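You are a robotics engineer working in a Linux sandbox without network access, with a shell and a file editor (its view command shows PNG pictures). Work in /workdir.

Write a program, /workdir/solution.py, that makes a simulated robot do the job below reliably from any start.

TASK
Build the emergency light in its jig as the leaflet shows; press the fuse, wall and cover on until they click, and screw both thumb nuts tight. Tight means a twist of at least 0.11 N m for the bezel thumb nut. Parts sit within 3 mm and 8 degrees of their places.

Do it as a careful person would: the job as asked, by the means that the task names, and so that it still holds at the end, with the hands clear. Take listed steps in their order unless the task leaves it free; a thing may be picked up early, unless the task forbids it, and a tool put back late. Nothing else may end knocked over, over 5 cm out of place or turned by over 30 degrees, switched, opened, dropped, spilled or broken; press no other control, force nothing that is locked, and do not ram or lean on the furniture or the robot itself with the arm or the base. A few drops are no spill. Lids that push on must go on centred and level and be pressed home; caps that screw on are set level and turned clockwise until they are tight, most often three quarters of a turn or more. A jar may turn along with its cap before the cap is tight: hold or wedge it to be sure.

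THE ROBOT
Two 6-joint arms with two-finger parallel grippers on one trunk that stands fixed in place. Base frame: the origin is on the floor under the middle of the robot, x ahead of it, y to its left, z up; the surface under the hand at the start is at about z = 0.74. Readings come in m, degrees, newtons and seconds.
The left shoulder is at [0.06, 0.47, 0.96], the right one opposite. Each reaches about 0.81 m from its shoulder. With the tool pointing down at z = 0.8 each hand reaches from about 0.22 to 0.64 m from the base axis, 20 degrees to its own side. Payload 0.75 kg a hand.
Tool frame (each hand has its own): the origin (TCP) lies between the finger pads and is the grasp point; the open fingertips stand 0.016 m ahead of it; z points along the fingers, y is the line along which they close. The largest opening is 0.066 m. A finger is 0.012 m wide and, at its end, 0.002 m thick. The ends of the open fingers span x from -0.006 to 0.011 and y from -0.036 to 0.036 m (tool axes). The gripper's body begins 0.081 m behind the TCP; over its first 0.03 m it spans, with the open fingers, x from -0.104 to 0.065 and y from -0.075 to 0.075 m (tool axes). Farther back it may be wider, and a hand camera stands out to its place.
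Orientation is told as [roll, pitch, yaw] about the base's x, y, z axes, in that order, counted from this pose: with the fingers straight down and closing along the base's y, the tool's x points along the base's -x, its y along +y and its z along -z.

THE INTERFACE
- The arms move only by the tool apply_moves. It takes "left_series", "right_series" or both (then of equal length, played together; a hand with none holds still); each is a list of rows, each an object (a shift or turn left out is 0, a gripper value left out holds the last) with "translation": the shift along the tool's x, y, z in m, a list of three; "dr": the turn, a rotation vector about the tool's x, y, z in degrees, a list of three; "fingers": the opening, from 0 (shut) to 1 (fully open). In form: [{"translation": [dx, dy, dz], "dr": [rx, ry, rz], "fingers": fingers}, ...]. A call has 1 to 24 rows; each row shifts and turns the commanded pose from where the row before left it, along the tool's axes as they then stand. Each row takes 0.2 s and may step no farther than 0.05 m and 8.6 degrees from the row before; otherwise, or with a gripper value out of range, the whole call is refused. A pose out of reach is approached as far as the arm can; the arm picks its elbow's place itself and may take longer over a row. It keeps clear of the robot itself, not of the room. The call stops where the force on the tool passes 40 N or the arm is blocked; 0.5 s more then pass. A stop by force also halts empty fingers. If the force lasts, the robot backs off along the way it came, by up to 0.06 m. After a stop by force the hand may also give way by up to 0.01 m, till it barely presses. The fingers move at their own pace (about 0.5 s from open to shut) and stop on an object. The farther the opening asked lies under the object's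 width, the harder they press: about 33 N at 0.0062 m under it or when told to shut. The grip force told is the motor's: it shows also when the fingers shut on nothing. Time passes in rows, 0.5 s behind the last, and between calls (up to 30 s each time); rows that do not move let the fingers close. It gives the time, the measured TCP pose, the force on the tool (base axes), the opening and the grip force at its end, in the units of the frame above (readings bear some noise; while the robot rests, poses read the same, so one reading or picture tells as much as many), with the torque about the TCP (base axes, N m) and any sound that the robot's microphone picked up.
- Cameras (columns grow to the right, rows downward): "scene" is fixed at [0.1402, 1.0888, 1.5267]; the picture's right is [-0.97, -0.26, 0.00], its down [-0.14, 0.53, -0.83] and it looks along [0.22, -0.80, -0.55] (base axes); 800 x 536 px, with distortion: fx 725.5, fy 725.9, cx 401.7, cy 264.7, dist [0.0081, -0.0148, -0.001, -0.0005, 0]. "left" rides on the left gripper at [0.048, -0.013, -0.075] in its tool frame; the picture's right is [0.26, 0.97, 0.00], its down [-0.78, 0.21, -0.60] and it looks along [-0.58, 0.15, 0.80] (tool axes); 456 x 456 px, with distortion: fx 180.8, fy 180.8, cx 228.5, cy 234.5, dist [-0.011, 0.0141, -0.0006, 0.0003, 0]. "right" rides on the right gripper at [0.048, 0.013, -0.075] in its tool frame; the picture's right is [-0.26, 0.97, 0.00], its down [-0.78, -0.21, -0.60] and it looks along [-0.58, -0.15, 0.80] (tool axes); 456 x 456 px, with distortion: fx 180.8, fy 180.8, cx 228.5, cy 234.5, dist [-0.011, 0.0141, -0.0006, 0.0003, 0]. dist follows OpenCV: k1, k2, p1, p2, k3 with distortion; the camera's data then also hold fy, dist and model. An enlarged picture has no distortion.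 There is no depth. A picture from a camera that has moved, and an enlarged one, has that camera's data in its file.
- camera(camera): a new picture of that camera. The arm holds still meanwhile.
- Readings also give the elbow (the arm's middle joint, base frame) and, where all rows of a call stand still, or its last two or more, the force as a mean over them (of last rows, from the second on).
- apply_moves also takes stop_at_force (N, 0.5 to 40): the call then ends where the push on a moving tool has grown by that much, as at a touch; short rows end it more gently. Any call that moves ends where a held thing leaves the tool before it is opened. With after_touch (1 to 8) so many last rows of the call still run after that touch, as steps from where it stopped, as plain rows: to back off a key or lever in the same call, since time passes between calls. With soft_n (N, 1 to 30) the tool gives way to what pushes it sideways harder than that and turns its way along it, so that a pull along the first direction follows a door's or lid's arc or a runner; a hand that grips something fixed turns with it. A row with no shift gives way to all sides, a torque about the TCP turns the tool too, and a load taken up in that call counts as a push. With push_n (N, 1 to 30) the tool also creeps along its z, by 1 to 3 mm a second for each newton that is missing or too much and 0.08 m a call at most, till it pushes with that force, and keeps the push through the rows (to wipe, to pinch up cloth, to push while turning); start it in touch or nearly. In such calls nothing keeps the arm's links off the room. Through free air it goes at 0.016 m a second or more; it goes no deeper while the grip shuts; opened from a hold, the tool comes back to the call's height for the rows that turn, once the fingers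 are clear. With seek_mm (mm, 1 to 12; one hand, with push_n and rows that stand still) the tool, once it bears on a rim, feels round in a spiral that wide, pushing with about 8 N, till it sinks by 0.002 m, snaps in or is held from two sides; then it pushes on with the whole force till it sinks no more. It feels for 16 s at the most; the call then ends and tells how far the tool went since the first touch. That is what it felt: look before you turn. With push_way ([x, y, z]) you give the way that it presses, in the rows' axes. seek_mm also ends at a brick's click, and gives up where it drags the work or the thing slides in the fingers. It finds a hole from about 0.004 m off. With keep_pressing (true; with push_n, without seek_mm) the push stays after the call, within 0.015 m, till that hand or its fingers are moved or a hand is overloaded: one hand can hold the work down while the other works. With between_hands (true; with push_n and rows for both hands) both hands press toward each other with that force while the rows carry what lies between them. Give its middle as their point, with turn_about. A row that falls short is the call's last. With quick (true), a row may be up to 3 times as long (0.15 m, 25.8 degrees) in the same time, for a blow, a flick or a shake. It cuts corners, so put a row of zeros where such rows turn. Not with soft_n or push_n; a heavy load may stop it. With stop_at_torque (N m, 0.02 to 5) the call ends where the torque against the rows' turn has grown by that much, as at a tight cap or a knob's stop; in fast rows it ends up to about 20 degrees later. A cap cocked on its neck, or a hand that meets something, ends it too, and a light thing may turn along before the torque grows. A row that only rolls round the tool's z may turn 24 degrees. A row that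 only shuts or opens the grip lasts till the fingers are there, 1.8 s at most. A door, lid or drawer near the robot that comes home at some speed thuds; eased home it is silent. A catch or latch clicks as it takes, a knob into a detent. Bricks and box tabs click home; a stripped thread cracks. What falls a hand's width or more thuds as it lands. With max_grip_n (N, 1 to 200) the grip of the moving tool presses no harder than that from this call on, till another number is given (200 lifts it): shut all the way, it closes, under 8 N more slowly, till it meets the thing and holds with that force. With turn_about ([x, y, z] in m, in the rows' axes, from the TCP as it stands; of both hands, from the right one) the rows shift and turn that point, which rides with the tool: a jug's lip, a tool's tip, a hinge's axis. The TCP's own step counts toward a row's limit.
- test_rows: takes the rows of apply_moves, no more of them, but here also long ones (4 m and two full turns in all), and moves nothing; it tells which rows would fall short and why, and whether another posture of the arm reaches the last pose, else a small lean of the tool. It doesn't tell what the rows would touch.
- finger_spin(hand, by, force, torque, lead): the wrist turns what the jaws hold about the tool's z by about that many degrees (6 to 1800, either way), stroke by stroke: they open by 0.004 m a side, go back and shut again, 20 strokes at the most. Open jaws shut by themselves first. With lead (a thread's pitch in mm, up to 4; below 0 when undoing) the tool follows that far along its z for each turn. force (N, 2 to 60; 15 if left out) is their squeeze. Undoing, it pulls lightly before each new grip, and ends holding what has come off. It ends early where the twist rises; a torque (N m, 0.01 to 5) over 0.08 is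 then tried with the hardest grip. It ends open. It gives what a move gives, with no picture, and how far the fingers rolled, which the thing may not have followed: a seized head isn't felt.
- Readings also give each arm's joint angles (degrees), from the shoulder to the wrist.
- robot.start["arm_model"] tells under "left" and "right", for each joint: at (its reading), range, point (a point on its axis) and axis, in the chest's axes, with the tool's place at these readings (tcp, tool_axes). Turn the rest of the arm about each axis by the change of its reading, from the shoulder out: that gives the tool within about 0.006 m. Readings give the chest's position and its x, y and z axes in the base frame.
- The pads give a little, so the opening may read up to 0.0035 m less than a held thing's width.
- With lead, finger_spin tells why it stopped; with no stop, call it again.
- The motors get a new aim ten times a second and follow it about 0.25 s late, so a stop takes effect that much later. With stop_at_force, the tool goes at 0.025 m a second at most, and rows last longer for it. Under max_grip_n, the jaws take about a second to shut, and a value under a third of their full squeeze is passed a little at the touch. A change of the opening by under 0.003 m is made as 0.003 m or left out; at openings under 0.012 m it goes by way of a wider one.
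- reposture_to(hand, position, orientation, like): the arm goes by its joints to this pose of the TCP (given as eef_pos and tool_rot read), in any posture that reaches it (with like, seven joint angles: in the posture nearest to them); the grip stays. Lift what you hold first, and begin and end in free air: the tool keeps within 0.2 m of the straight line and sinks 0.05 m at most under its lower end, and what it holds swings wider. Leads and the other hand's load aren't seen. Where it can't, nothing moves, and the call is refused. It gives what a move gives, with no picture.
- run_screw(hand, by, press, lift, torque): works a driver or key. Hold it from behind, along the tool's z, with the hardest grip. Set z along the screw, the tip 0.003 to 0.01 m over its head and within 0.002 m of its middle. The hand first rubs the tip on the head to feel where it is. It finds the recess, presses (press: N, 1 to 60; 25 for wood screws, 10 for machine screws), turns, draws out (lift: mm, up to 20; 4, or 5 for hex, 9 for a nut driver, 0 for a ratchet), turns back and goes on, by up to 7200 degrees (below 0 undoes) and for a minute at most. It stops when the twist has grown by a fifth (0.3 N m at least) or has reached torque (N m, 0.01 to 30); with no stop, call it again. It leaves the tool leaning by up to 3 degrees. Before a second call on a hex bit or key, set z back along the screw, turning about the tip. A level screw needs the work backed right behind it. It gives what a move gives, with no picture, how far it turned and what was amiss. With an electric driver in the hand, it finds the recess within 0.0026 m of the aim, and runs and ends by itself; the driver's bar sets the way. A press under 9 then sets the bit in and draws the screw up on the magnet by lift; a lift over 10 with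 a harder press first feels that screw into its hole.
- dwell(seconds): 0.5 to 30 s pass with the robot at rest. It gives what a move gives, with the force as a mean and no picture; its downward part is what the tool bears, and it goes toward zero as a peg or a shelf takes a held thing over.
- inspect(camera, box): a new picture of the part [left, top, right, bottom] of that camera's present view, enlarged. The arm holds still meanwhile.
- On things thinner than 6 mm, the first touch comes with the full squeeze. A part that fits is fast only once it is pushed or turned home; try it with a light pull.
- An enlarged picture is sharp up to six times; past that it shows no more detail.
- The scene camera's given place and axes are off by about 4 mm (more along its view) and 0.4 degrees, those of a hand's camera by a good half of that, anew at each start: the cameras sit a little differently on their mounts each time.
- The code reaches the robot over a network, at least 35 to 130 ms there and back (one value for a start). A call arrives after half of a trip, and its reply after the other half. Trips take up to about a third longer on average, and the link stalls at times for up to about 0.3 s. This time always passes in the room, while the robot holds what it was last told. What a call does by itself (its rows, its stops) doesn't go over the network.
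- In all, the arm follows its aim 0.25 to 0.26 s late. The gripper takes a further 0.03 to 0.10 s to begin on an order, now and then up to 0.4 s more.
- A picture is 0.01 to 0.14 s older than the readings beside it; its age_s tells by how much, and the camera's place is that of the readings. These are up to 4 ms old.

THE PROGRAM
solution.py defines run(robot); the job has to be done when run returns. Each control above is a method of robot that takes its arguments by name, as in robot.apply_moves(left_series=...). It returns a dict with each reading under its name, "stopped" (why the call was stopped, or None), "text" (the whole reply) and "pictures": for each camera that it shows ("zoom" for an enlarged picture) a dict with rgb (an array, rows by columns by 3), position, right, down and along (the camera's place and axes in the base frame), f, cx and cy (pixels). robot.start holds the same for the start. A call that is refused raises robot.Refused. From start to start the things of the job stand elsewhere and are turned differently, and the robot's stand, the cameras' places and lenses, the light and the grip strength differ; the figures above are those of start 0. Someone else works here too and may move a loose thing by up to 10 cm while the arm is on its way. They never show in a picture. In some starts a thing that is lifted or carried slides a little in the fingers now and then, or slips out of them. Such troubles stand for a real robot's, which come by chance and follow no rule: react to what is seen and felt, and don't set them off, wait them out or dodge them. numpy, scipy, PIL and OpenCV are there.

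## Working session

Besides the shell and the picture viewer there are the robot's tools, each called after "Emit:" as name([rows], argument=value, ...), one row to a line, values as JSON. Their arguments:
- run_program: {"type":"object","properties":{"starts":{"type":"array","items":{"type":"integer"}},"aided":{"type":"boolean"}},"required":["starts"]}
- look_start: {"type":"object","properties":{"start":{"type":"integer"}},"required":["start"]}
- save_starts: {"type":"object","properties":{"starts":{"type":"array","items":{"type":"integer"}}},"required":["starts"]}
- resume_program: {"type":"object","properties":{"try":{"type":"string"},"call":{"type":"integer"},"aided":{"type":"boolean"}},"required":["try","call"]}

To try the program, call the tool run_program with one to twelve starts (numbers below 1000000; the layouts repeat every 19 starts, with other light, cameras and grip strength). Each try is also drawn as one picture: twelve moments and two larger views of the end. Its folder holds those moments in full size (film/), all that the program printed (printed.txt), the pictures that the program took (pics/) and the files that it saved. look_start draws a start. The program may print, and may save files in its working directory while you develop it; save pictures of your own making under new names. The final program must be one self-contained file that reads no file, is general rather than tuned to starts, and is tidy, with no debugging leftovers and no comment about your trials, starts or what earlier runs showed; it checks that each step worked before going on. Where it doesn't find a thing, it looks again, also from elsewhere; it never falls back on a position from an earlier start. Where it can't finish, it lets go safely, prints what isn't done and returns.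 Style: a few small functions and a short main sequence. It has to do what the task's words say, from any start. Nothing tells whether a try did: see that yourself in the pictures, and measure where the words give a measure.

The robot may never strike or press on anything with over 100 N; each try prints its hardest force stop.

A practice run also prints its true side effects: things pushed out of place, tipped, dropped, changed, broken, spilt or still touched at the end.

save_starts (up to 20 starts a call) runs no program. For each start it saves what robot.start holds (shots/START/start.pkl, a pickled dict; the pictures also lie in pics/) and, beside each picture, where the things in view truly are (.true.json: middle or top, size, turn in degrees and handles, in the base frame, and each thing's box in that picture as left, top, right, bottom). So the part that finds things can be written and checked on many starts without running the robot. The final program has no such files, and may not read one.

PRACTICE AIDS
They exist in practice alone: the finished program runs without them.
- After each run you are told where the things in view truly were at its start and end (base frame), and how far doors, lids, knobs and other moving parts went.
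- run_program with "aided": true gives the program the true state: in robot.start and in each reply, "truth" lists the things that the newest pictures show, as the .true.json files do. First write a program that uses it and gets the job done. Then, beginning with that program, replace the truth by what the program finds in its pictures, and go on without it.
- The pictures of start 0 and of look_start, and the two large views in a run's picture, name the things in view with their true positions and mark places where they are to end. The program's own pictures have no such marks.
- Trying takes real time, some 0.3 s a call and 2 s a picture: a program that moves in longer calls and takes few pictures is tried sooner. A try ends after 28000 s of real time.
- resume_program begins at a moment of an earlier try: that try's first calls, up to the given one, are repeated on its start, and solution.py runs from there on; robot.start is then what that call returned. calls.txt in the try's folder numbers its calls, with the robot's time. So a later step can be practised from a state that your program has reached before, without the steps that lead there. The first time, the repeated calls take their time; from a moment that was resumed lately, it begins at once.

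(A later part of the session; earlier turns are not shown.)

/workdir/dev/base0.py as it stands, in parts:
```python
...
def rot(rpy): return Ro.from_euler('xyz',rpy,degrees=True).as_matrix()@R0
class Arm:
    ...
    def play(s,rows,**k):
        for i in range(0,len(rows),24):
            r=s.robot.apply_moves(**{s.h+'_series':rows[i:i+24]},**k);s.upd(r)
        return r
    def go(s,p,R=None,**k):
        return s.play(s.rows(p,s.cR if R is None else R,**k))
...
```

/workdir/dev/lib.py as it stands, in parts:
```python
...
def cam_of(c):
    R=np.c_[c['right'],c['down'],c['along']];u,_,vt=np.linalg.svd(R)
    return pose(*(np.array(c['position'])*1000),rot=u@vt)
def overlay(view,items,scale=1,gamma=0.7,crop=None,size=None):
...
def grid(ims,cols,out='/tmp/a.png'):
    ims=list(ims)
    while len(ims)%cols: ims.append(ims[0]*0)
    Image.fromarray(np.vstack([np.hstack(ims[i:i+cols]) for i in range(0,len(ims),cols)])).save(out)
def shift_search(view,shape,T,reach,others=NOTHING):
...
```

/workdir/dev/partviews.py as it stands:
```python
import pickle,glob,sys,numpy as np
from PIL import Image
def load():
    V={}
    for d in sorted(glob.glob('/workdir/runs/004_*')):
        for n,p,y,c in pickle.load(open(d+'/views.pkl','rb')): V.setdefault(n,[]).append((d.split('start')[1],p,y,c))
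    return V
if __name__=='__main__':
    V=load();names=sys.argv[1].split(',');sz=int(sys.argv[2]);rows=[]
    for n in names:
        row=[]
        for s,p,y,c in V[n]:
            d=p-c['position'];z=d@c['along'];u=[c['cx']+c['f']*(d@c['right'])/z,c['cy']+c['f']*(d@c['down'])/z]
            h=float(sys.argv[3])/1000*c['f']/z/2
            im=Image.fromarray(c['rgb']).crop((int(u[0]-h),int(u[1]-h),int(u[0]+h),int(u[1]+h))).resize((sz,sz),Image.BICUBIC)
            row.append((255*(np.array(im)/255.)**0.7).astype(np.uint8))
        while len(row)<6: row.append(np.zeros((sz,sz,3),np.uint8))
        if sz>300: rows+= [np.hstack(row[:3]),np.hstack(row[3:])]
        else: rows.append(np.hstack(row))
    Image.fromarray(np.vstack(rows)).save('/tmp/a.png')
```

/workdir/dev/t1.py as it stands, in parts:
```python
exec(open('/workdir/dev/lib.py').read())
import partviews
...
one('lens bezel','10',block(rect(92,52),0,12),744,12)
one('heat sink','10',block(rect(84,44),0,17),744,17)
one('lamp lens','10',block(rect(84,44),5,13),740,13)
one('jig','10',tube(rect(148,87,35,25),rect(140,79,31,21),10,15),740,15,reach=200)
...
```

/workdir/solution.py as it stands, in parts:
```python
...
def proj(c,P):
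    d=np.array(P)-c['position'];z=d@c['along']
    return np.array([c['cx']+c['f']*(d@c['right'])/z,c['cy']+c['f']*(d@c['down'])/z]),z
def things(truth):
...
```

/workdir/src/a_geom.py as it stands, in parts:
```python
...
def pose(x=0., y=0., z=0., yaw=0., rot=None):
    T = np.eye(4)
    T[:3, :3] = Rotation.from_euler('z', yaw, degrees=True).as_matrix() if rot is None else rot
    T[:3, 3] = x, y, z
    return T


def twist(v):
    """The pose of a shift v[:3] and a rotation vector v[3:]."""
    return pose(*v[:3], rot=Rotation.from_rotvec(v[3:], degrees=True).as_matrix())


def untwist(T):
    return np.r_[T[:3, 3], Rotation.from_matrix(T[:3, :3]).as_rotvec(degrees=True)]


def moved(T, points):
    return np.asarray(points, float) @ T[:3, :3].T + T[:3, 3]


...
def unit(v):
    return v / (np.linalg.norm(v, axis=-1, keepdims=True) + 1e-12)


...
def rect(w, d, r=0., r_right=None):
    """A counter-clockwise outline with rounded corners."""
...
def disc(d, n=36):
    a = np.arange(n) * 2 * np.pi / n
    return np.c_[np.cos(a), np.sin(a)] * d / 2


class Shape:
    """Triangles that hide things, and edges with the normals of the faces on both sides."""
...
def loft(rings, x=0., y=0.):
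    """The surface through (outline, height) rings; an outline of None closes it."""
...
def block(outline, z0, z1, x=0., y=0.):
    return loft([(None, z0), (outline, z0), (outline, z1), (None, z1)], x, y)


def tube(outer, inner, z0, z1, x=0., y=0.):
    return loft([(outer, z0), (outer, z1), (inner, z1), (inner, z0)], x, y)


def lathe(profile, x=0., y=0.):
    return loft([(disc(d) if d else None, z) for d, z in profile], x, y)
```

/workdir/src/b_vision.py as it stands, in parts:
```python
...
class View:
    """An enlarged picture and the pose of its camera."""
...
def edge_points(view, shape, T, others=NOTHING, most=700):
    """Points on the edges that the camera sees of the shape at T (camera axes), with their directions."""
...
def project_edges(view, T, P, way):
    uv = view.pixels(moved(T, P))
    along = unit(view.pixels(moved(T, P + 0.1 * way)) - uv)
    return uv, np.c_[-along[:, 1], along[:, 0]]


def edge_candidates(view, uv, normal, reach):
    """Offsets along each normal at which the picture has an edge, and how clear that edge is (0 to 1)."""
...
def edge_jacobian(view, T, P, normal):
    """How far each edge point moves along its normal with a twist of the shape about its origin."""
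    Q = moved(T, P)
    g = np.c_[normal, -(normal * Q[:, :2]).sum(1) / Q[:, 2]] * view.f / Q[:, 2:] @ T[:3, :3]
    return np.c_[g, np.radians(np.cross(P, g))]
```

View /tmp/a.png

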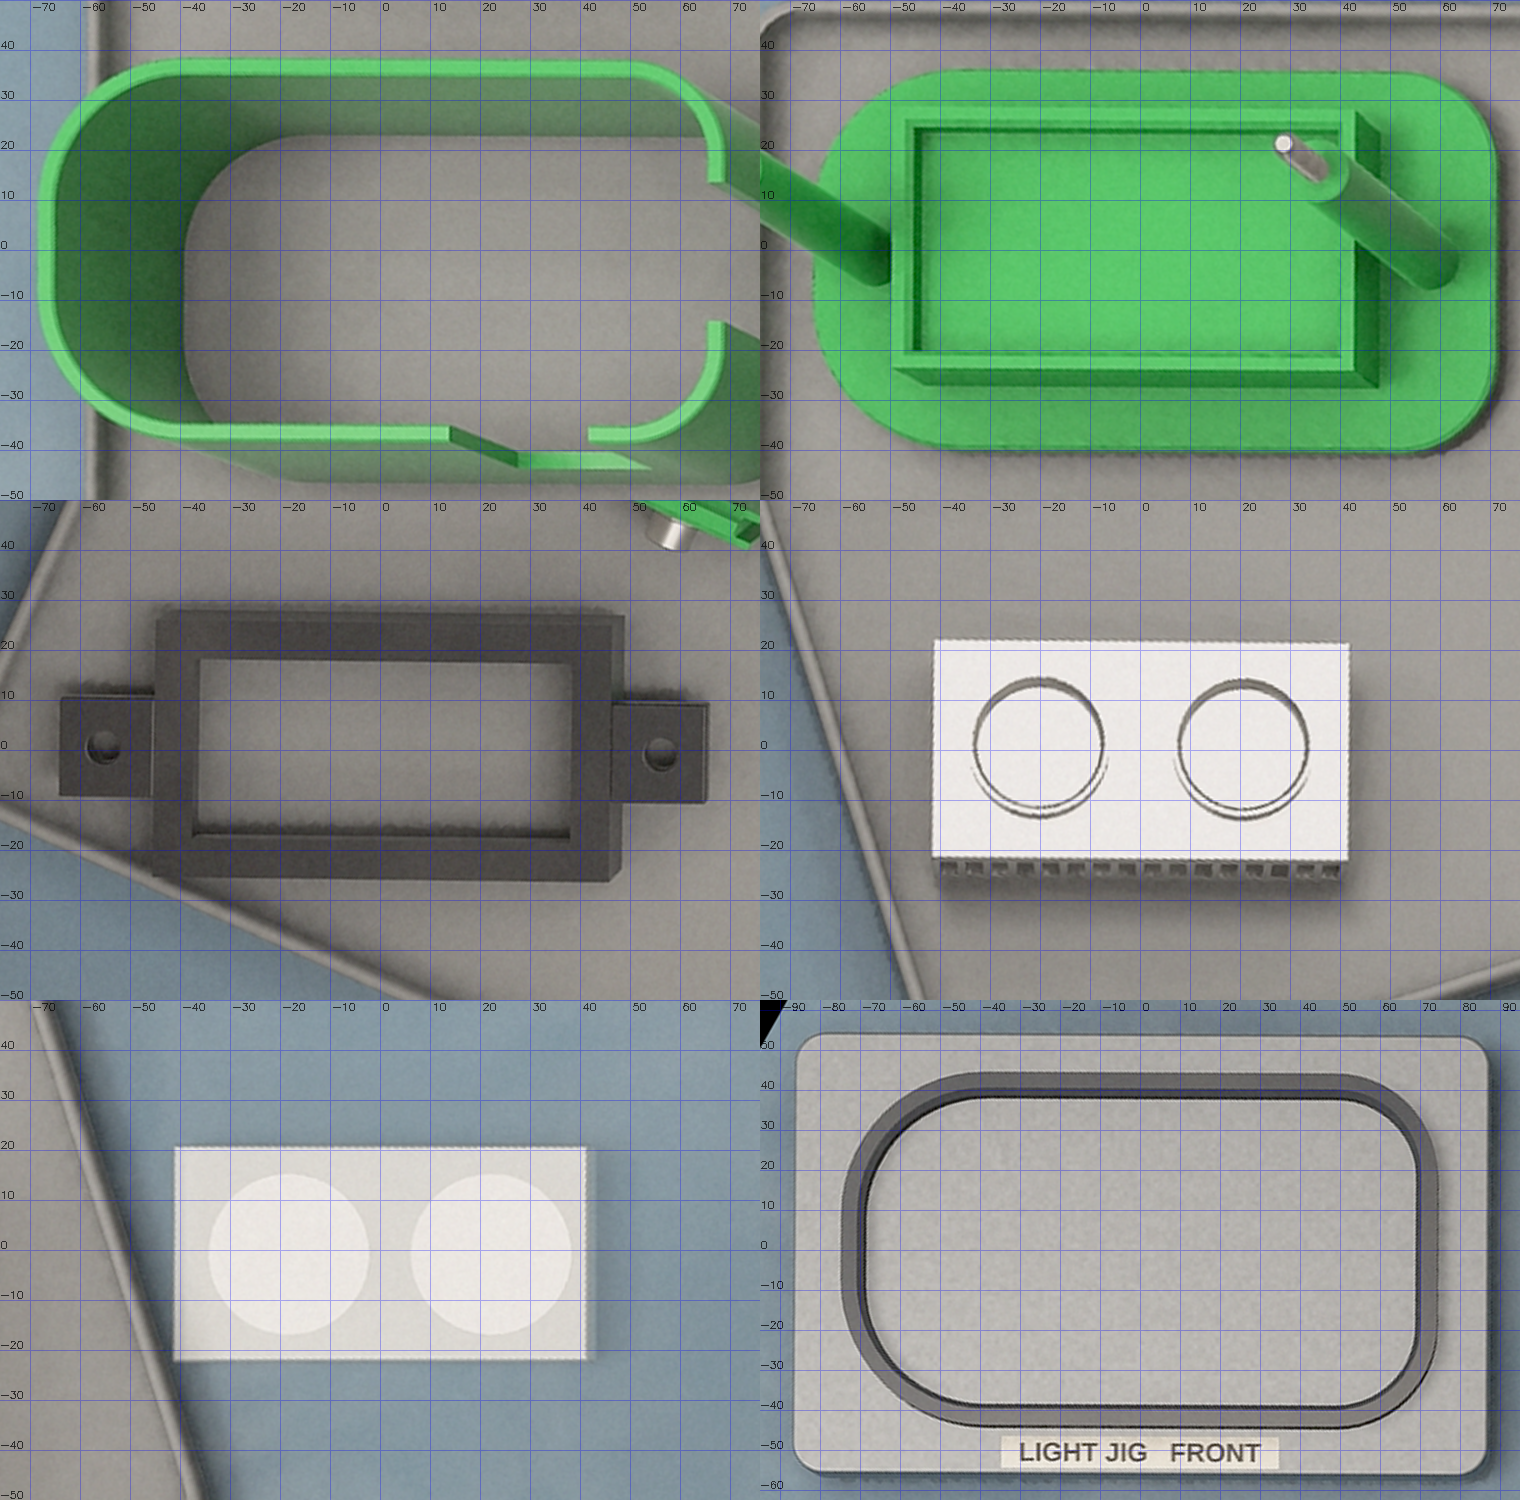

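```bash
cd /workdir/dev; cat > pm.py <<'E'
# parametric models for measuring
FRONT=pose(rot=np.array([[1,0,0],[0,0,-1],[0,1,0.]]))   # local z -> -y, local y -> z
def pocket(w,d,z0,z1,x,y,t,c,rnd=False):
    o=(lambda g:disc(w+2*g)) if rnd else (lambda g:rect(w+2*g,d+2*g))
    return loft([(o(t),z0),(o(t),z1),(o(c),z1),(o(0),z1-c),(o(0),z0)],x,y)
def body(p,g=0): return rect(p['L']+2*g,p['W']+2*g,p['rl']+g,p['rr']+g)
B=dict(L=138,W=77,rl=31,rr=20)
def chassis(p):
    f=p['f']
    s=block(body(p),0,f)+loft([(body(p,-p['l0']),f),(body(p,-p['l0']),p['lh']-p['lc']),(body(p,-p['l0']-p['lc']),p['lh']),(body(p,-p['l1']),p['lh']),(body(p,-p['l1']),f)])
    s+=tube(rect(p['tw'],p['td'],p['td']/2-.01,0),rect(p['tw']-2*p['tt'],p['td']-2*p['tt'],p['td']/2-p['tt']-.01,0),f,p['th'],p['tx'])
    for sg in(1,-1): s+=pocket(p['cw'],p['cd'],f,p['ch'],p['cx'],sg*p['cy'],p['t'],p['c'])
    s+=pocket(p['rw'],p['rd'],f,p['rh'],p['rx'],p['ry'],p['t'],p['c'])
    s+=pocket(p['bw'],p['bd'],f,p['bh'],p['bx'],p['by'],p['t'],p['c'])
    s+=pocket(p['kw'],0,f,p['kh'],p['kx'],p['ky'],p['t'],p['c'],True)
    s+=pocket(p['fw'],p['fd'],f,p['fh'],p['fx'],p['fy'],p['ft'],p['c'])
    return s
def wall(p):
    rings=[]
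    def path(g):
        o=body(p,g);w=p['L']/2+g;d=p['W']/2+g;e=.01;a,b=p['nx']-p['nw']/2,p['nx']+p['nw']/2;h=p['nw']/2
        return np.vstack([o[:30],[[a-e,-d],[a,-d],[b,-d],[b+e,-d]],o[30:],[[w,-h-e],[w,-h],[w,h],[w,h+e]]])
    top=np.full(48,p['H']*1.);top[[31,32,45,46]]=p['nz']
    return loft([(path(0),0),(path(0),top),(path(-p['t']),top),(path(-p['t']),0)])
def cover(p):
    s=block(body(p),p['z0'],p['z1'])+block(body(p,-p['sk']),0,p['z0'])
    s+=loft([(rect(p['w']+2*p['t'],p['d']+2*p['t']),p['z1']),(rect(p['w']+2*p['t'],p['d']+2*p['t']),p['h']),(rect(p['w']+2*p['c'],p['d']+2*p['c']),p['h']),(rect(p['w'],p['d']),p['h']-p['c']),(rect(p['w'],p['d']),p['fl'])])
    for sg in(1,-1): s+=lathe([(p['pd'],p['z1']),(p['pd'],p['ph']),(p['sd'],p['ph']),(p['sd'],p['sh']-1),(p['sd']-2,p['sh']),(0,p['sh'])],sg*p['px'])
    return s
def jig(p):
    s=block(rect(p['w'],p['d'],p['r']),0,p['h'])
    s+=loft([(body(p,p['t']),p['h']),(body(p,p['t']),p['H']),(body(p,p['c']),p['H']),(body(p),p['H']-p['c']),(body(p),p['h'])])
    s+=block(rect(p['lw'],p['ld']),p['h'],p['h']+.1,0,p['ly'])
    return s
def bezel(p):
    s=loft([(rect(p['w'],p['d']),0),(rect(p['w'],p['d']),p['h']),(rect(p['iw'],p['id']),p['h']),(rect(p['iw'],p['id']),p['iz'])])
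    for sg in(1,-1):
        s+=block(rect(p['eo']-p['w']/2,p['ed']),p['e0'],p['e1'],sg*(p['eo']+p['w']/2)/2)+lathe([(p['hd'],p['e1']+.01),(0,p['e1']+.01)],sg*p['px'])
    return s
def sink(p):
    s=block(rect(p['w'],p['d']),0,p['h'])
    for sg in(1,-1): s+=pocket(p['rd'],0,p['h'],p['H'],sg*p['x'],0,p['t'],p['c'],True)
    return s
def lens(p):
    s=block(rect(p['w'],p['d']),p['z0'],p['h'])
    for sg in(1,-1): s+=lathe([(0,0),(p['b0'],0),(p['b1'],p['z0'])],sg*p['x'])
    return Shape(s.tris[:0],s.edges,s.normals)
def cup(p): return lathe([(p['d0'],0),(p['d1'],p['z1']),(p['d2'],p['z1']+.01),(p['d3'],p['h']),(p['i1'],p['h']),(p['i0'],p['z2']),(p['i0'],0)])
def led(p): return lathe([(0,0),(p['d'],0),(p['d'],p['h']),(p['y'],p['h']),(p['y'],p['H']),(0,p['H'])])
def nut(p): return lathe([(0,0),(p['b'],0),(p['b'],p['z0']),(p['d'],p['z0']),(p['d'],p['z1']),(p['t'],p['h']),(p['i'],p['h']),(p['i'],p['z0'])])
def nest(p,rnd=False): return pocket(p['nw'],p.get('nd',0),0,p['nh'],0,0,p['nt'],p['nc'],rnd)
def contact(p):
    return block(rect(p['w'],p['d']),0,p['h'])+block(rect(p['tw'],p['tl']),p['tz']-.4,p['tz'],0,-p['d']/2-p['tl']/2)+nest(p)
def relay(p): return block(rect(p['w'],p['d']),0,p['h'])
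def capacitor(p): return lathe([(0,0),(p['d'],0),(p['d'],p['h']-p['c']),(p['t'],p['h']),(0,p['h'])])+nest(p,True)
def fuse(p): return block(rect(p['w'],p['d']),0,p['z'])+block(rect(p['w1'],p['d1']),p['z'],p['h'])+nest(p)
def board(p):
    s=block(rect(p['w'],p['d']),0,p['z'])+block(rect(p['pw'],p['pt']),p['z'],p['h'],0,p['py'])+nest(p)
    y=p['py']-p['pt']/2
    s+=block(rect(p['iw'],p['id']),p['i0'],p['i1'],p['ix'],y-p['id']/2)
    for x in(p['k1'],p['k2']): s+=lathe([(p['kd'],-y),(p['kd'],p['kl']-y),(0,p['kl']-y)],x,p['kz']).at(FRONT)
    return s
def panel(p):
    s=block(rect(p['w'],p['g']),0,p['h'])+nest(p)
    for sg in(1,-1): s+=block(rect(p['W'],p['t']),0,p['H'],0,sg*(p['D']-p['t'])/2)
    s+=lathe([(p['fd'],p['D']/2),(p['fd'],p['fl']),(0,p['fl'])],0,p['z']).at(FRONT)
    s+=lathe([(0,-p['bl']),(p['bd'],-p['bl']),(p['bd'],-p['D']/2)],0,p['z']).at(FRONT)
    return s
N_=lambda w,d,h:dict(nw=w,nd=d,nh=h,nt=1.5,nc=.7)
M={'light chassis':(chassis,dict(B,f=6,l0=3.6,l1=5.6,lh=10,lc=.8,tw=40,td=36.4,tt=3.2,th=30,tx=-29.5,cw=15,cd=8,ch=16,cx=-24,cy=25.6,t=1.6,c=.8,rw=29,rd=28.5,rh=14,rx=10,ry=14,bw=35,bd=7,bh=13,bx=11,by=-19,kw=17,kh=13,kx=47,ky=14,fw=13.5,fd=11.5,fh=16,fx=49,fy=-15,ft=2)),
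'housing wall':(wall,dict(B,H=56,t=3,nx=27,nw=28,nz=24)),
'lamp cover':(cover,dict(B,z0=4,z1=7,sk=3.6,w=85,d=45,t=3.5,c=1,h=17,fl=12,pd=12,ph=68,sd=4.5,sh=83,px=56)),
'jig':(jig,dict(L=139,W=78,rl=31.5,rr=20.5,w=174,d=110,r=7,h=10,H=15,t=5,c=1.8,lw=70,ld=8,ly=-50)),
'lens bezel':(bezel,dict(w=92,d=52,h=12,iw=76,id=36,iz=9,eo=65,ed=20,e0=8,e1=12,hd=6.5,px=56)),
'heat sink':(sink,dict(w=84,d=44,h=17,H=20,rd=25,x=20.5,t=1.5,c=.8)),
'lamp lens':(lens,dict(w=84,d=44,h=13,z0=5,b0=31,b1=32,x=20.5)),
'reflector cup2':(cup,dict(d0=36,d1=36.5,z1=14,d2=38.5,d3=39,h=24,i1=36,i0=29.5,z2=12)),
'led module':(led,dict(d=24,h=14,y=16,H=16)),
'nut':(nut,dict(b=9,z0=8,d=18,z1=19,t=15,h=21,i=5.5)),
'red battery contact':(contact,dict(N_(15,8,7),w=14,d=7,h=38,tw=9,tl=9,tz=26)),
'changeover relay':(relay,dict(w=28,d=27,h=25)),
'capacitor':(capacitor,dict(nw=17,nh=5,nt=1.5,nc=.7,d=16,h=26,c=1,t=13)),
'fuse':(fuse,dict(N_(13,11.5,5),w=12,d=10.5,z=20,w1=11.5,d1=10,h=23)),
'charger board':(board,dict(N_(35,7,6),w=34,d=6,z=8,pw=33,pt=1.6,h=26,py=1,iw=11,id=5,i0=11,i1=22,ix=-7,k1=5,k2=12,kd=5.5,kl=6,kz=22)),
'switch panel':(panel,dict(N_(35,9,5),w=27,g=4,h=34,W=34,t=2,H=30,D=8,fd=23,fl=6,z=17,bd=19,bl=12)),
'socket panel':(panel,dict(N_(35,9,5),w=27,g=4,h=34,W=34,t=2,H=30,D=8,fd=14,fl=6,z=15,bd=9,bl=11)),
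}
OFF={'red battery contact':(0,6),'charger board':(0,2),'switch panel':(0,-5),'socket panel':(0,-2)}
E
cat > bundle.py <<'E'
exec(open('/workdir/dev/lib.py').read());exec(open('/workdir/dev/pm.py').read())
import partviews,os
def locate(shape,P):
    a=shape.edges[:,0];d=shape.edges[:,1]-a;L=(d*d).sum(1)+1e-12
    t=np.clip((P@d.T-(a*d).sum(1))/L,0,1)
    e=(P*P).sum(1)[:,None]-2*P@a.T+(a*a).sum(1)-2*t*(P@d.T-(a*d).sum(1))+t*t*L
    k=e.argmin(1);return k,t[np.arange(len(P)),k]
def bundle(fn,p0,obs,sched,fixed=(),prior=1.5):
    keys=[k for k in p0 if k not in fixed];p=dict(p0);K=len(keys)
    for sig in sched:
        sh=fn(p);dE=[(fn(dict(p,**{k:p[k]+.001})).edges-sh.edges)/.001 for k in keys]
        D=[]
        for o in obs:
            v,T=o['v'],o['T'];P,w=edge_points(v,sh,T,o.get('others',NOTHING),most=600)
            uv,n=project_edges(v,T,P,w);ppm=v.f/moved(T,P)[:,2].mean()
            s=max(.8,sig*ppm);off,st=edge_candidates(v,uv,n,int(3*s+2))
            J=edge_jacobian(v,T,P,n);k,t=locate(sh,P)
            Jp=np.array([((d[k,0]*(1-t[:,None])+d[k,1]*t[:,None])*J[:,:3]).sum(1) for d in dE]).reshape(K,len(P)).T
            D.append((np.c_[J,Jp],off,st,s))
        x=np.zeros(6*len(obs)+K)
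        for it in range(8):
            H=np.zeros((len(x),)*2);g=np.zeros(len(x))
            for i,(o,(J,off,st,s)) in enumerate(zip(obs,D)):
                ix=np.r_[6*i:6*i+6,len(x)-K:len(x)];r=off-(J@x[ix])[:,None]
                w=st*np.exp(-r*r/2/s/s);o['q']=w.max(1).mean();w=w/(w.sum(1,keepdims=True)+.2)
                W=w.sum(1)/s/s/5;H[np.ix_(ix,ix)]+=(J.T*W)@J;g[ix]+=J.T@((w*r).sum(1)/s/s/5)
                ray=unit(o['T'][:3,:3].T@o['T'][:3,3]);I=np.zeros((6,6));I[:3,:3]=np.eye(3)/30**2+np.outer(ray,ray)/o.get('sd',5)**2;I[3:,3:]=np.diag(1/np.array(o.get('sr',[.6,.6,3]))**2)
                H[6*i:6*i+6,6*i:6*i+6]+=I;g[6*i:6*i+6]-=I@(untwist(inv(o['T0'])@o['T'])+x[6*i:6*i+6])
            for j,k in enumerate(keys):
                j+=len(x)-K;H[j,j]+=1/prior**2;g[j]-=(p[k]+x[j]-p0[k])/prior**2
            x+=np.linalg.solve(H,g)
        for i,o in enumerate(obs): o['T']=o['T']@twist(x[6*i:6*i+6])
        for j,k in enumerate(keys): p[k]+=x[len(x)-K+j]
    sd=np.sqrt(np.diag(inv(H)))[len(x)-K:]
    return p,dict(zip(keys,sd))
def scene_obs(n,sh):
    obs=[]
    for s,p,y,c in partviews.load()[n]:
        v=View(c,cam_of(c));z=740 if n=='jig' else 744
        hh={'heat sink':10,'lamp lens':6.3,'reflector cup2':12,'led module':8}.get(n)
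        if hh: z=740 if p[2]*1e3-hh<742 else 744
        T=inv(v.camera)@pose(p[0]*1e3,p[1]*1e3,z,y)@pose(*OFF.get(n,(0,0)))
        best=max((shift_search(v,sh,T@pose(yaw=a),180 if n=='jig' else 70) for a in(range(-10,11,2) if n=='jig' else[0])),key=lambda t:t[1])
        obs.append(dict(v=v,T=best[0],T0=best[0],sd=15 if n=='jig' else 5))
    return obs
if __name__=='__main__':
    res=pickle.load(open('params.pkl','rb')) if os.path.exists('params.pkl') else {}
    ims=[];size=int(sys.argv[2]);pick=[int(a) for a in sys.argv[3].split(',')]
    for n in sys.argv[1].split(','):
        fn,p0=M[n];obs=scene_obs(n,fn(p0))
        p,sd=bundle(fn,p0,obs,[1.5,1.2,1,.8,.6,.5,.4,.3,.3,.25,.2,.2])
        print(n,'q',np.array([o['q'] for o in obs]),' '.join(f"{k}={p[k]:.2f}"+('?' if sd[k]>.25 else '') for k in p))
        res[n]=p
        ims+=[overlay(obs[i]['v'],[(fn(p),obs[i]['T'])],crop=1.15,size=size) for i in pick]
    grid(ims,1560//size);pickle.dump(res,open('params.pkl','wb'))
E
time python3 bundle.py "light chassis,housing wall,lamp cover,jig" 520 1,4,5
```

```text
light chassis q [0.64 0.69 0.74 0.62 0.69 0.65] L=137.81? W=77.05 rl=30.37 rr=19.37 f=6.49 l0=5.30 l1=5.36 lh=10.89 lc=-0.00 tw=40.38 td=36.04 tt=3.21 th=30.52 tx=-28.13 cw=15.18 cd=9.21 ch=16.68 cx=-22.88 cy=25.44 t=1.75 c=1.81 rw=28.94 rd=28.99 rh=15.75 rx=11.09 ry=14.06 bw=35.16 bd=7.02 bh=14.66 bx=12.10 by=-18.92 kw=17.07 kh=15.63 kx=48.08 ky=14.12 fw=14.00 fd=11.99 fh=15.63 fx=50.08 fy=-14.92 ft=1.77
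housing wall q [0.85 0.91 0.95 0.86 0.9  0.9 ] L=137.94? W=76.97 rl=30.02 rr=19.65 H=55.26 t=3.40 nx=28.04 nw=28.04 nz=21.56
lamp cover q [0.76 0.6  0.69 0.75 0.54 0.75] L=138.88? W=77.61 rl=30.49 rr=20.00 z0=0.18 z1=0.22 sk=0.03 w=86.06 d=45.76 t=2.60 c=0.02 h=13.52 fl=9.76 pd=11.56 ph=60.67 sd=4.73 sh=77.32 px=56.29
jig q [0.76 0.59 0.76 0.68 0.66 0.75] L=137.70? W=77.66? rl=30.24 rr=20.17 w=173.35? d=110.57? r=7.35 h=13.04 H=17.35 t=5.57 c=0.14 lw=69.60? ld=8.84 ly=-50.73
real	0m23.145s
user	0m39.482s
sys	0m1.224s
```

View /tmp/a.png

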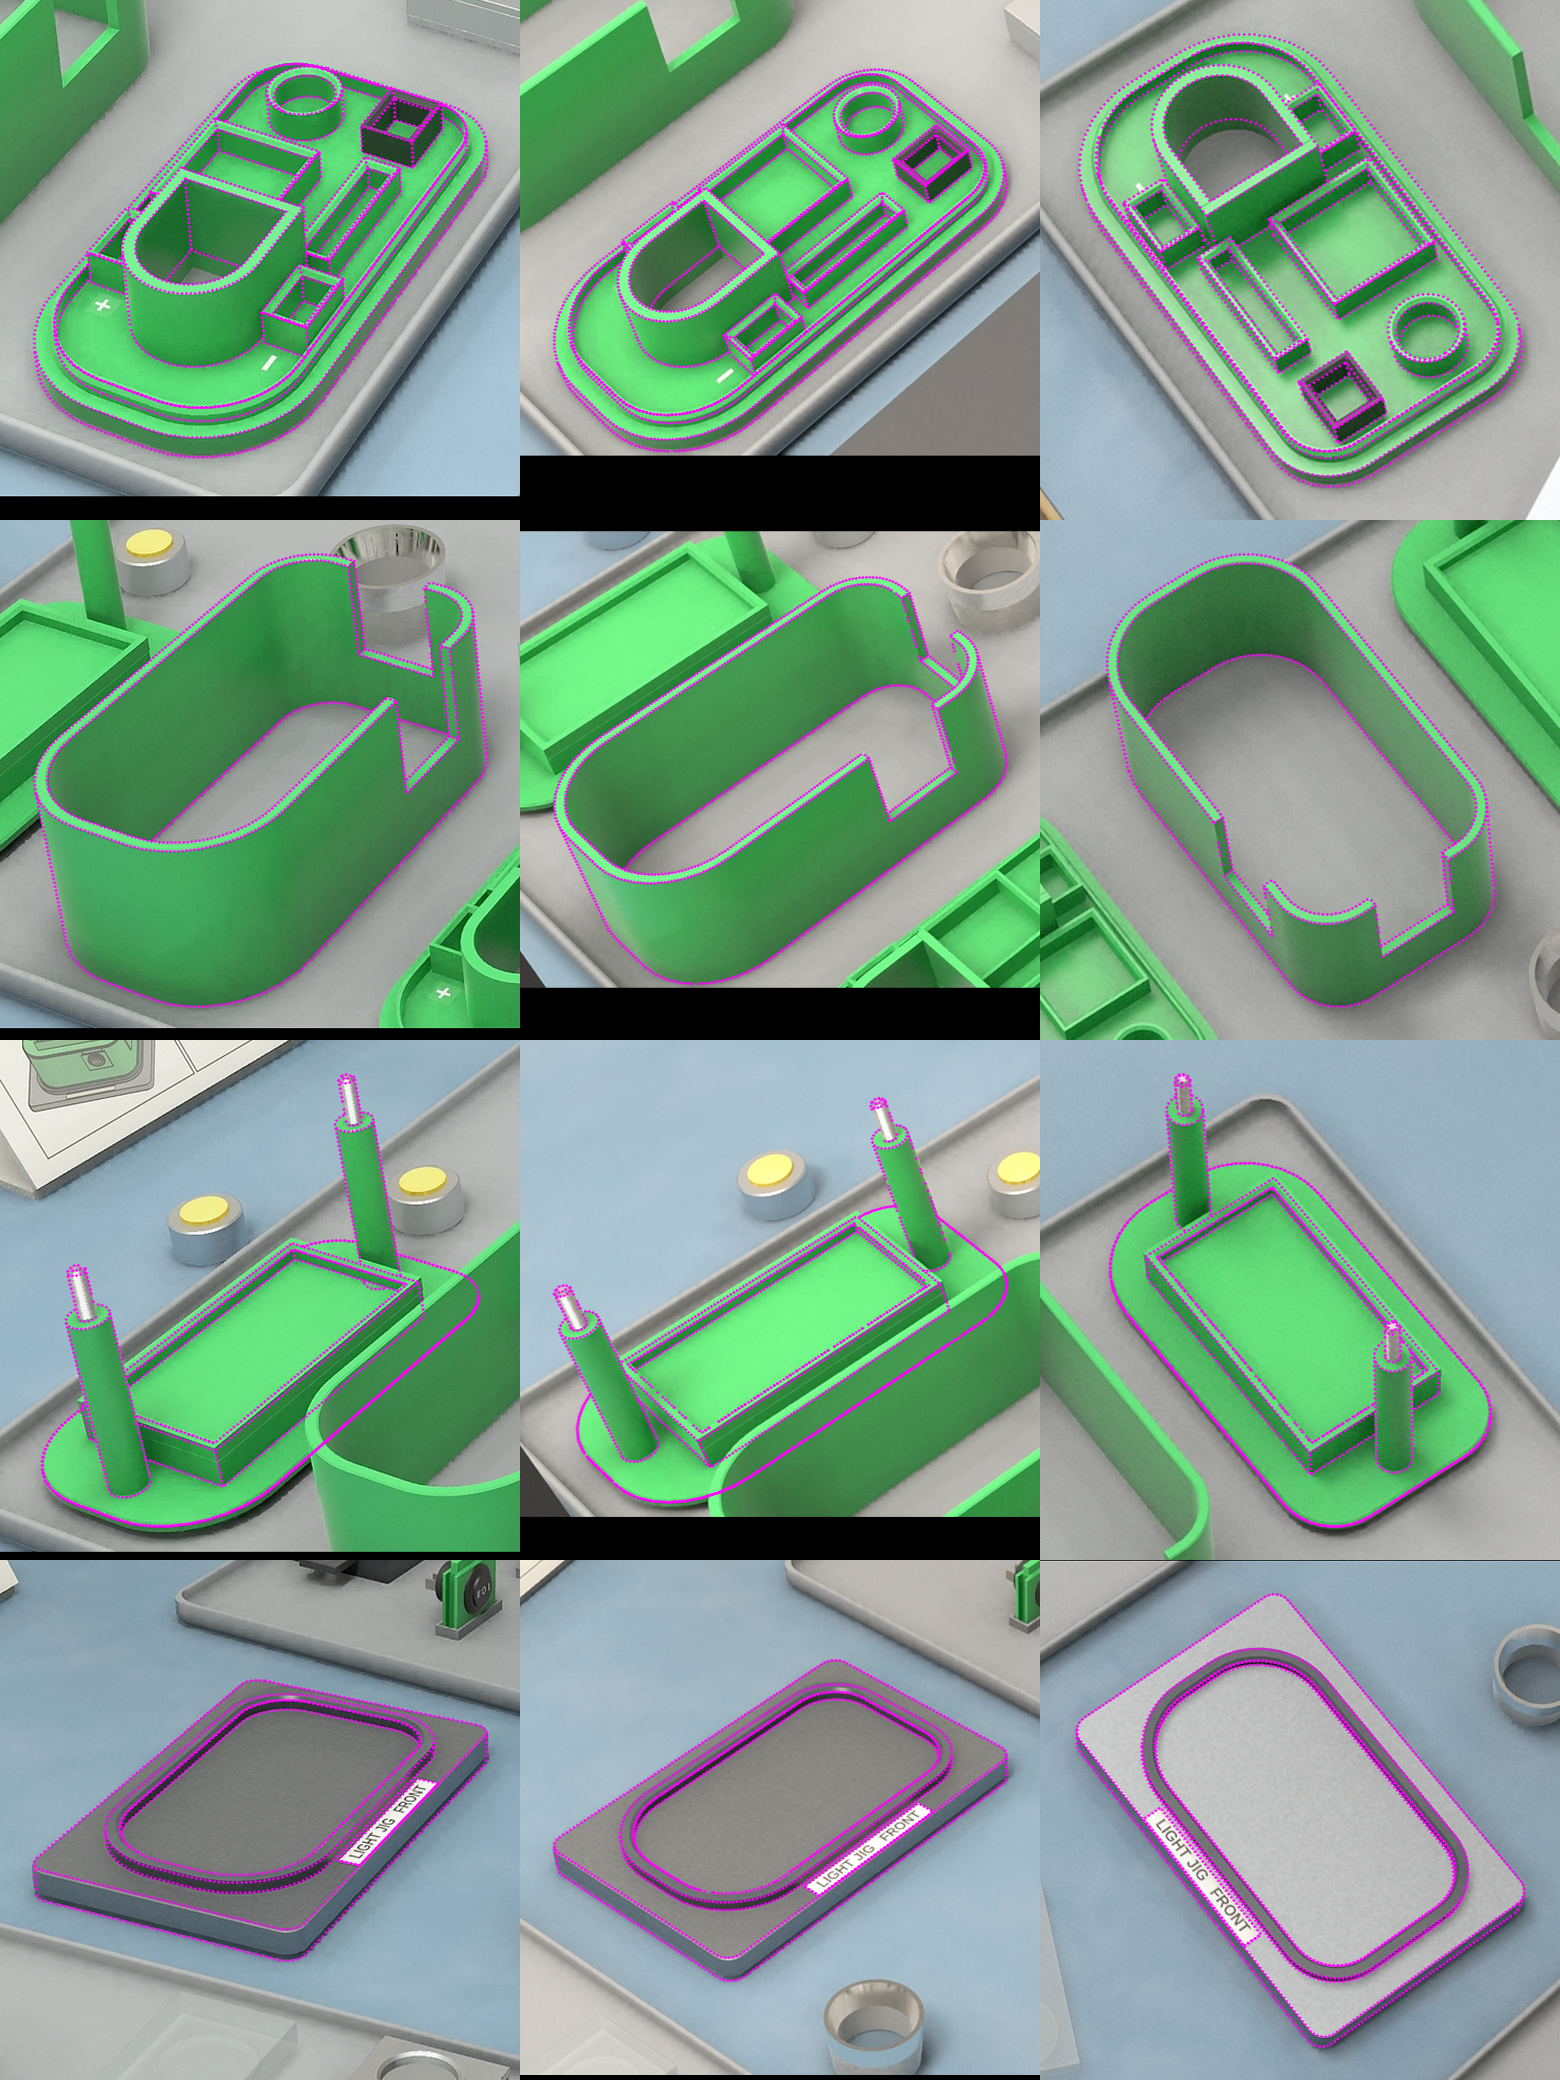

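```bash
cd /workdir; sed -n '/^def proj/,/^def run/p' solution.py | head -n -1 > dev/base1.py; cat dev/base0.py dev/base1.py > solution.py; cat >> solution.py <<'E'
def run(robot):
    A={'left':Arm(robot,'left'),'right':Arm(robot,'right')}
    T=things(robot.start['truth']);out=[]
    def shot(a,n,p,y,size):
        r=a.r;c=dict(robot.start['pictures'][a.h])
        R=rot(robot.start[a.h+'_tool_rot']);p0=np.array(robot.start[a.h+'_eef_pos'])
        M=a.R@R.T
        c['position']=a.p+M@(c['position']-p0)
        for k in('right','down','along'):c[k]=M@c[k]
        u,z=proj(c,p);h=min(228,max(38,0.5*size*c['f']/z+18))
        u=np.clip(u,h,456-h)
        pic=robot.inspect(camera=a.h,box=[int(u[0]-h),int(u[1]-h),int(u[0]+h),int(u[1]+h)])['pictures']['zoom']
        out.append((n,p,y,pic,a.h,{k:v for k,v in r.items() if k not in('truth','text','pictures')}))
    def tour(a,names,yaws):
        for yaw in yaws:
            for n in names:
                p,s,y=T[n];big=s[0]>0.1
                if n=='jig': p=np.array([0.396,-0.045,0.75])
                f=np.array([np.cos(np.radians(yaw)),np.sin(np.radians(yaw)),0])
                q=p+f*(0.04 if big else 0.015);q[2]=0.865 if a.h=='left' else (0.86 if big else 0.812)
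                if a.h=='left' and not big and n!='reflector cup' and 'led' not in n: q[2]=0.82
                if abs(a.cp[2]-q[2])>0.01 or np.linalg.norm(a.cp-q)>0.12 or n==names[0]:
                    rows=a.rows([a.cp[0],a.cp[1],0.87],a.cR)+a.rows([q[0],q[1],0.87],rot([0,0,yaw]))+a.rows(q,a.cR)
                else: rows=a.rows(q,rot([0,0,yaw]))
                a.play(rows+[{}])
                shot(a,n,p,y,np.linalg.norm(s)*(0.9 if big else 1))
            names=names[::-1]
    def full(tag,h):
        out.append((tag,None,None,robot.inspect(camera=h,box=[0,0,456,456])['pictures']['zoom'],h,dict(A[h].r,truth=0)))
        out.append((tag+'z',None,None,robot.inspect(camera=h,box=[128,130,328,330])['pictures']['zoom'],h,dict(A[h].r,truth=0)))
    A['right'].go([0.3,-0.3,1.0],rot([0,0,0]))
    tour(A['left'],['lamp cover','housing wall','light chassis','reflector cup','led module2','lamp lens','heat sink','reflector cup2','jig'],[0,-70,70])
    A['left'].go([0.33,0.1,0.9],rot([0,0,0]))
    for g in(1,.5,.2,0):
        A['left'].play([{'fingers':g},{},{}]);full('finger','left')
    A['left'].play([{'fingers':1}]);A['left'].go([0.3,0.35,1.0],rot([0,0,0]))
    tour(A['right'],['jig','red battery contact','black battery contact','changeover relay','capacitor','fuse','nut','charger board','switch panel','socket panel','lens bezel'],[0,80,160,-70])
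    A['right'].go([0.33,-0.1,0.9],rot([0,0,0]))
    for g in(1,.5,.2,0):
        A['right'].play([{'fingers':g},{},{}]);full('finger','right')
    A['right'].play([{'fingers':.6}])
    for yaw in(0,45,90,135,180):
        A['right'].go([0.3,-0.05,0.85],rot([0,0,yaw]))
        c=robot.start['pictures']['scene'];u,z=proj(c,A['right'].p+[0,0,0.05]);h=0.1*c['f']/z
        pic=robot.inspect(camera='scene',box=[int(u[0]-h*1.5),int(u[1]-h),int(u[0]+h*1.5),int(u[1]+h)])['pictures']['zoom']
        out.append(('gripper',None,None,pic,'right',dict(A['right'].r,truth=0)))
    pickle.dump((out,robot.start),open('views.pkl','wb'))
E
```

```text
(no output)
```

Emit:
run_program(starts=[2], aided=true)

```text
start 2: the program ran to its end; ended at 147 s after 182 calls; force stops 0; side effects: none; picture: runs/005_start2/film.png
truly, at the start (base frame, m): light chassis middle [0.296, 0.3, 0.759], turned -90.0 degrees; heat sink middle [0.286, 0.154, 0.754], turned -90.0 degrees; lamp lens middle [0.362, 0.154, 0.75], turned -90.0 degrees; reflector cup middle [0.44, 0.186, 0.756], turned -90.0 degrees; led module middle [0.592, 0.258, 0.748], turned -44.0 degrees; reflector cup middle [0.296, 0.049, 0.752], turned -41.0 degrees; led module middle [0.519, 0.201, 0.752], turned 152.0 degrees; lens bezel middle [0.498, -0.353, 0.75], turned 8.0 degrees; red battery contact middle [0.357, -0.196, 0.763], turned -90.0 degrees; black battery contact middle [0.289, -0.196, 0.763], turned -90.0 degrees; changeover relay middle [0.296, -0.253, 0.762], turned -90.0 degrees; charger board middle [0.36, -0.253, 0.757], turned -90.0 degrees; capacitor middle [0.296, -0.31, 0.757], turned -90.0 degrees; switch panel middle [0.44, -0.216, 0.761], turned -90.0 degrees; socket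 panel middle [0.437, -0.288, 0.761], turned -90.0 degrees; housing wall middle [0.404, 0.3, 0.772], turned -90.0 degrees
truly, at the end (base frame, m): light chassis middle [0.296, 0.3, 0.759], turned -90.0 degrees; heat sink middle [0.286, 0.154, 0.754], turned -90.0 degrees; lamp lens middle [0.362, 0.154, 0.75], turned -90.0 degrees; reflector cup middle [0.44, 0.186, 0.756], turned -90.0 degrees; led module middle [0.592, 0.258, 0.748], turned -44.0 degrees; reflector cup middle [0.296, 0.049, 0.752], turned -41.0 degrees; led module middle [0.519, 0.201, 0.752], turned 152.0 degrees; lens bezel middle [0.498, -0.353, 0.75], turned 8.0 degrees; red battery contact middle [0.357, -0.196, 0.763], turned -90.0 degrees; black battery contact middle [0.289, -0.196, 0.763], turned -90.0 degrees; changeover relay middle [0.296, -0.253, 0.762], turned -90.0 degrees; charger board middle [0.36, -0.253, 0.757], turned -90.0 degrees; capacitor middle [0.296, -0.31, 0.757], turned -90.0 degrees; switch panel middle [0.44, -0.216, 0.761], turned -90.0 degrees; socket panel middle [0.437, -0.288, 0.761], turned -90.0 degrees; housing wall middle [0.404, 0.3, 0.772], turned -90.0 degrees
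```

```bash
cd /workdir/dev; cat > t1.py <<'E'
exec(open('/workdir/dev/lib.py').read())
out,st=pickle.load(open(glob.glob('/workdir/runs/005*/views.pkl')[0],'rb'))
g=lambda a,s:cv2.resize((255*(a/255.)**0.6).astype(np.uint8),s,interpolation=cv2.INTER_AREA)
grid([g(o[3]['rgb'],(390,390)) for o in out if o[0]=='finger' and o[4]=='right']+[g(o[3]['rgb'],(390,390)) for o in out if o[0]=='fingerz' and o[4]=='right']+[g(o[3]['rgb'][:,130:668],(390,390)) for o in out if o[0]=='gripper'][:4],4)
print([(o[3]['f'],o[3]['cx'],o[3]['cy'],o[5]['right_finger_gap']) for o in out if o[0][:6]=='finger' and o[4]=='right'])
E
python3 t1.py
```

```text
[(183.8, 228.6, 233.4, 0.066), (411.3, 229.2, 237.9, 0.066), (183.8, 228.6, 233.4, 0.033), (411.3, 229.2, 237.9, 0.033), (183.8, 228.6, 233.4, 0.013), (411.3, 229.2, 237.9, 0.013), (183.8, 228.6, 233.4, 0.0), (411.3, 229.2, 237.9, 0.0)]
```

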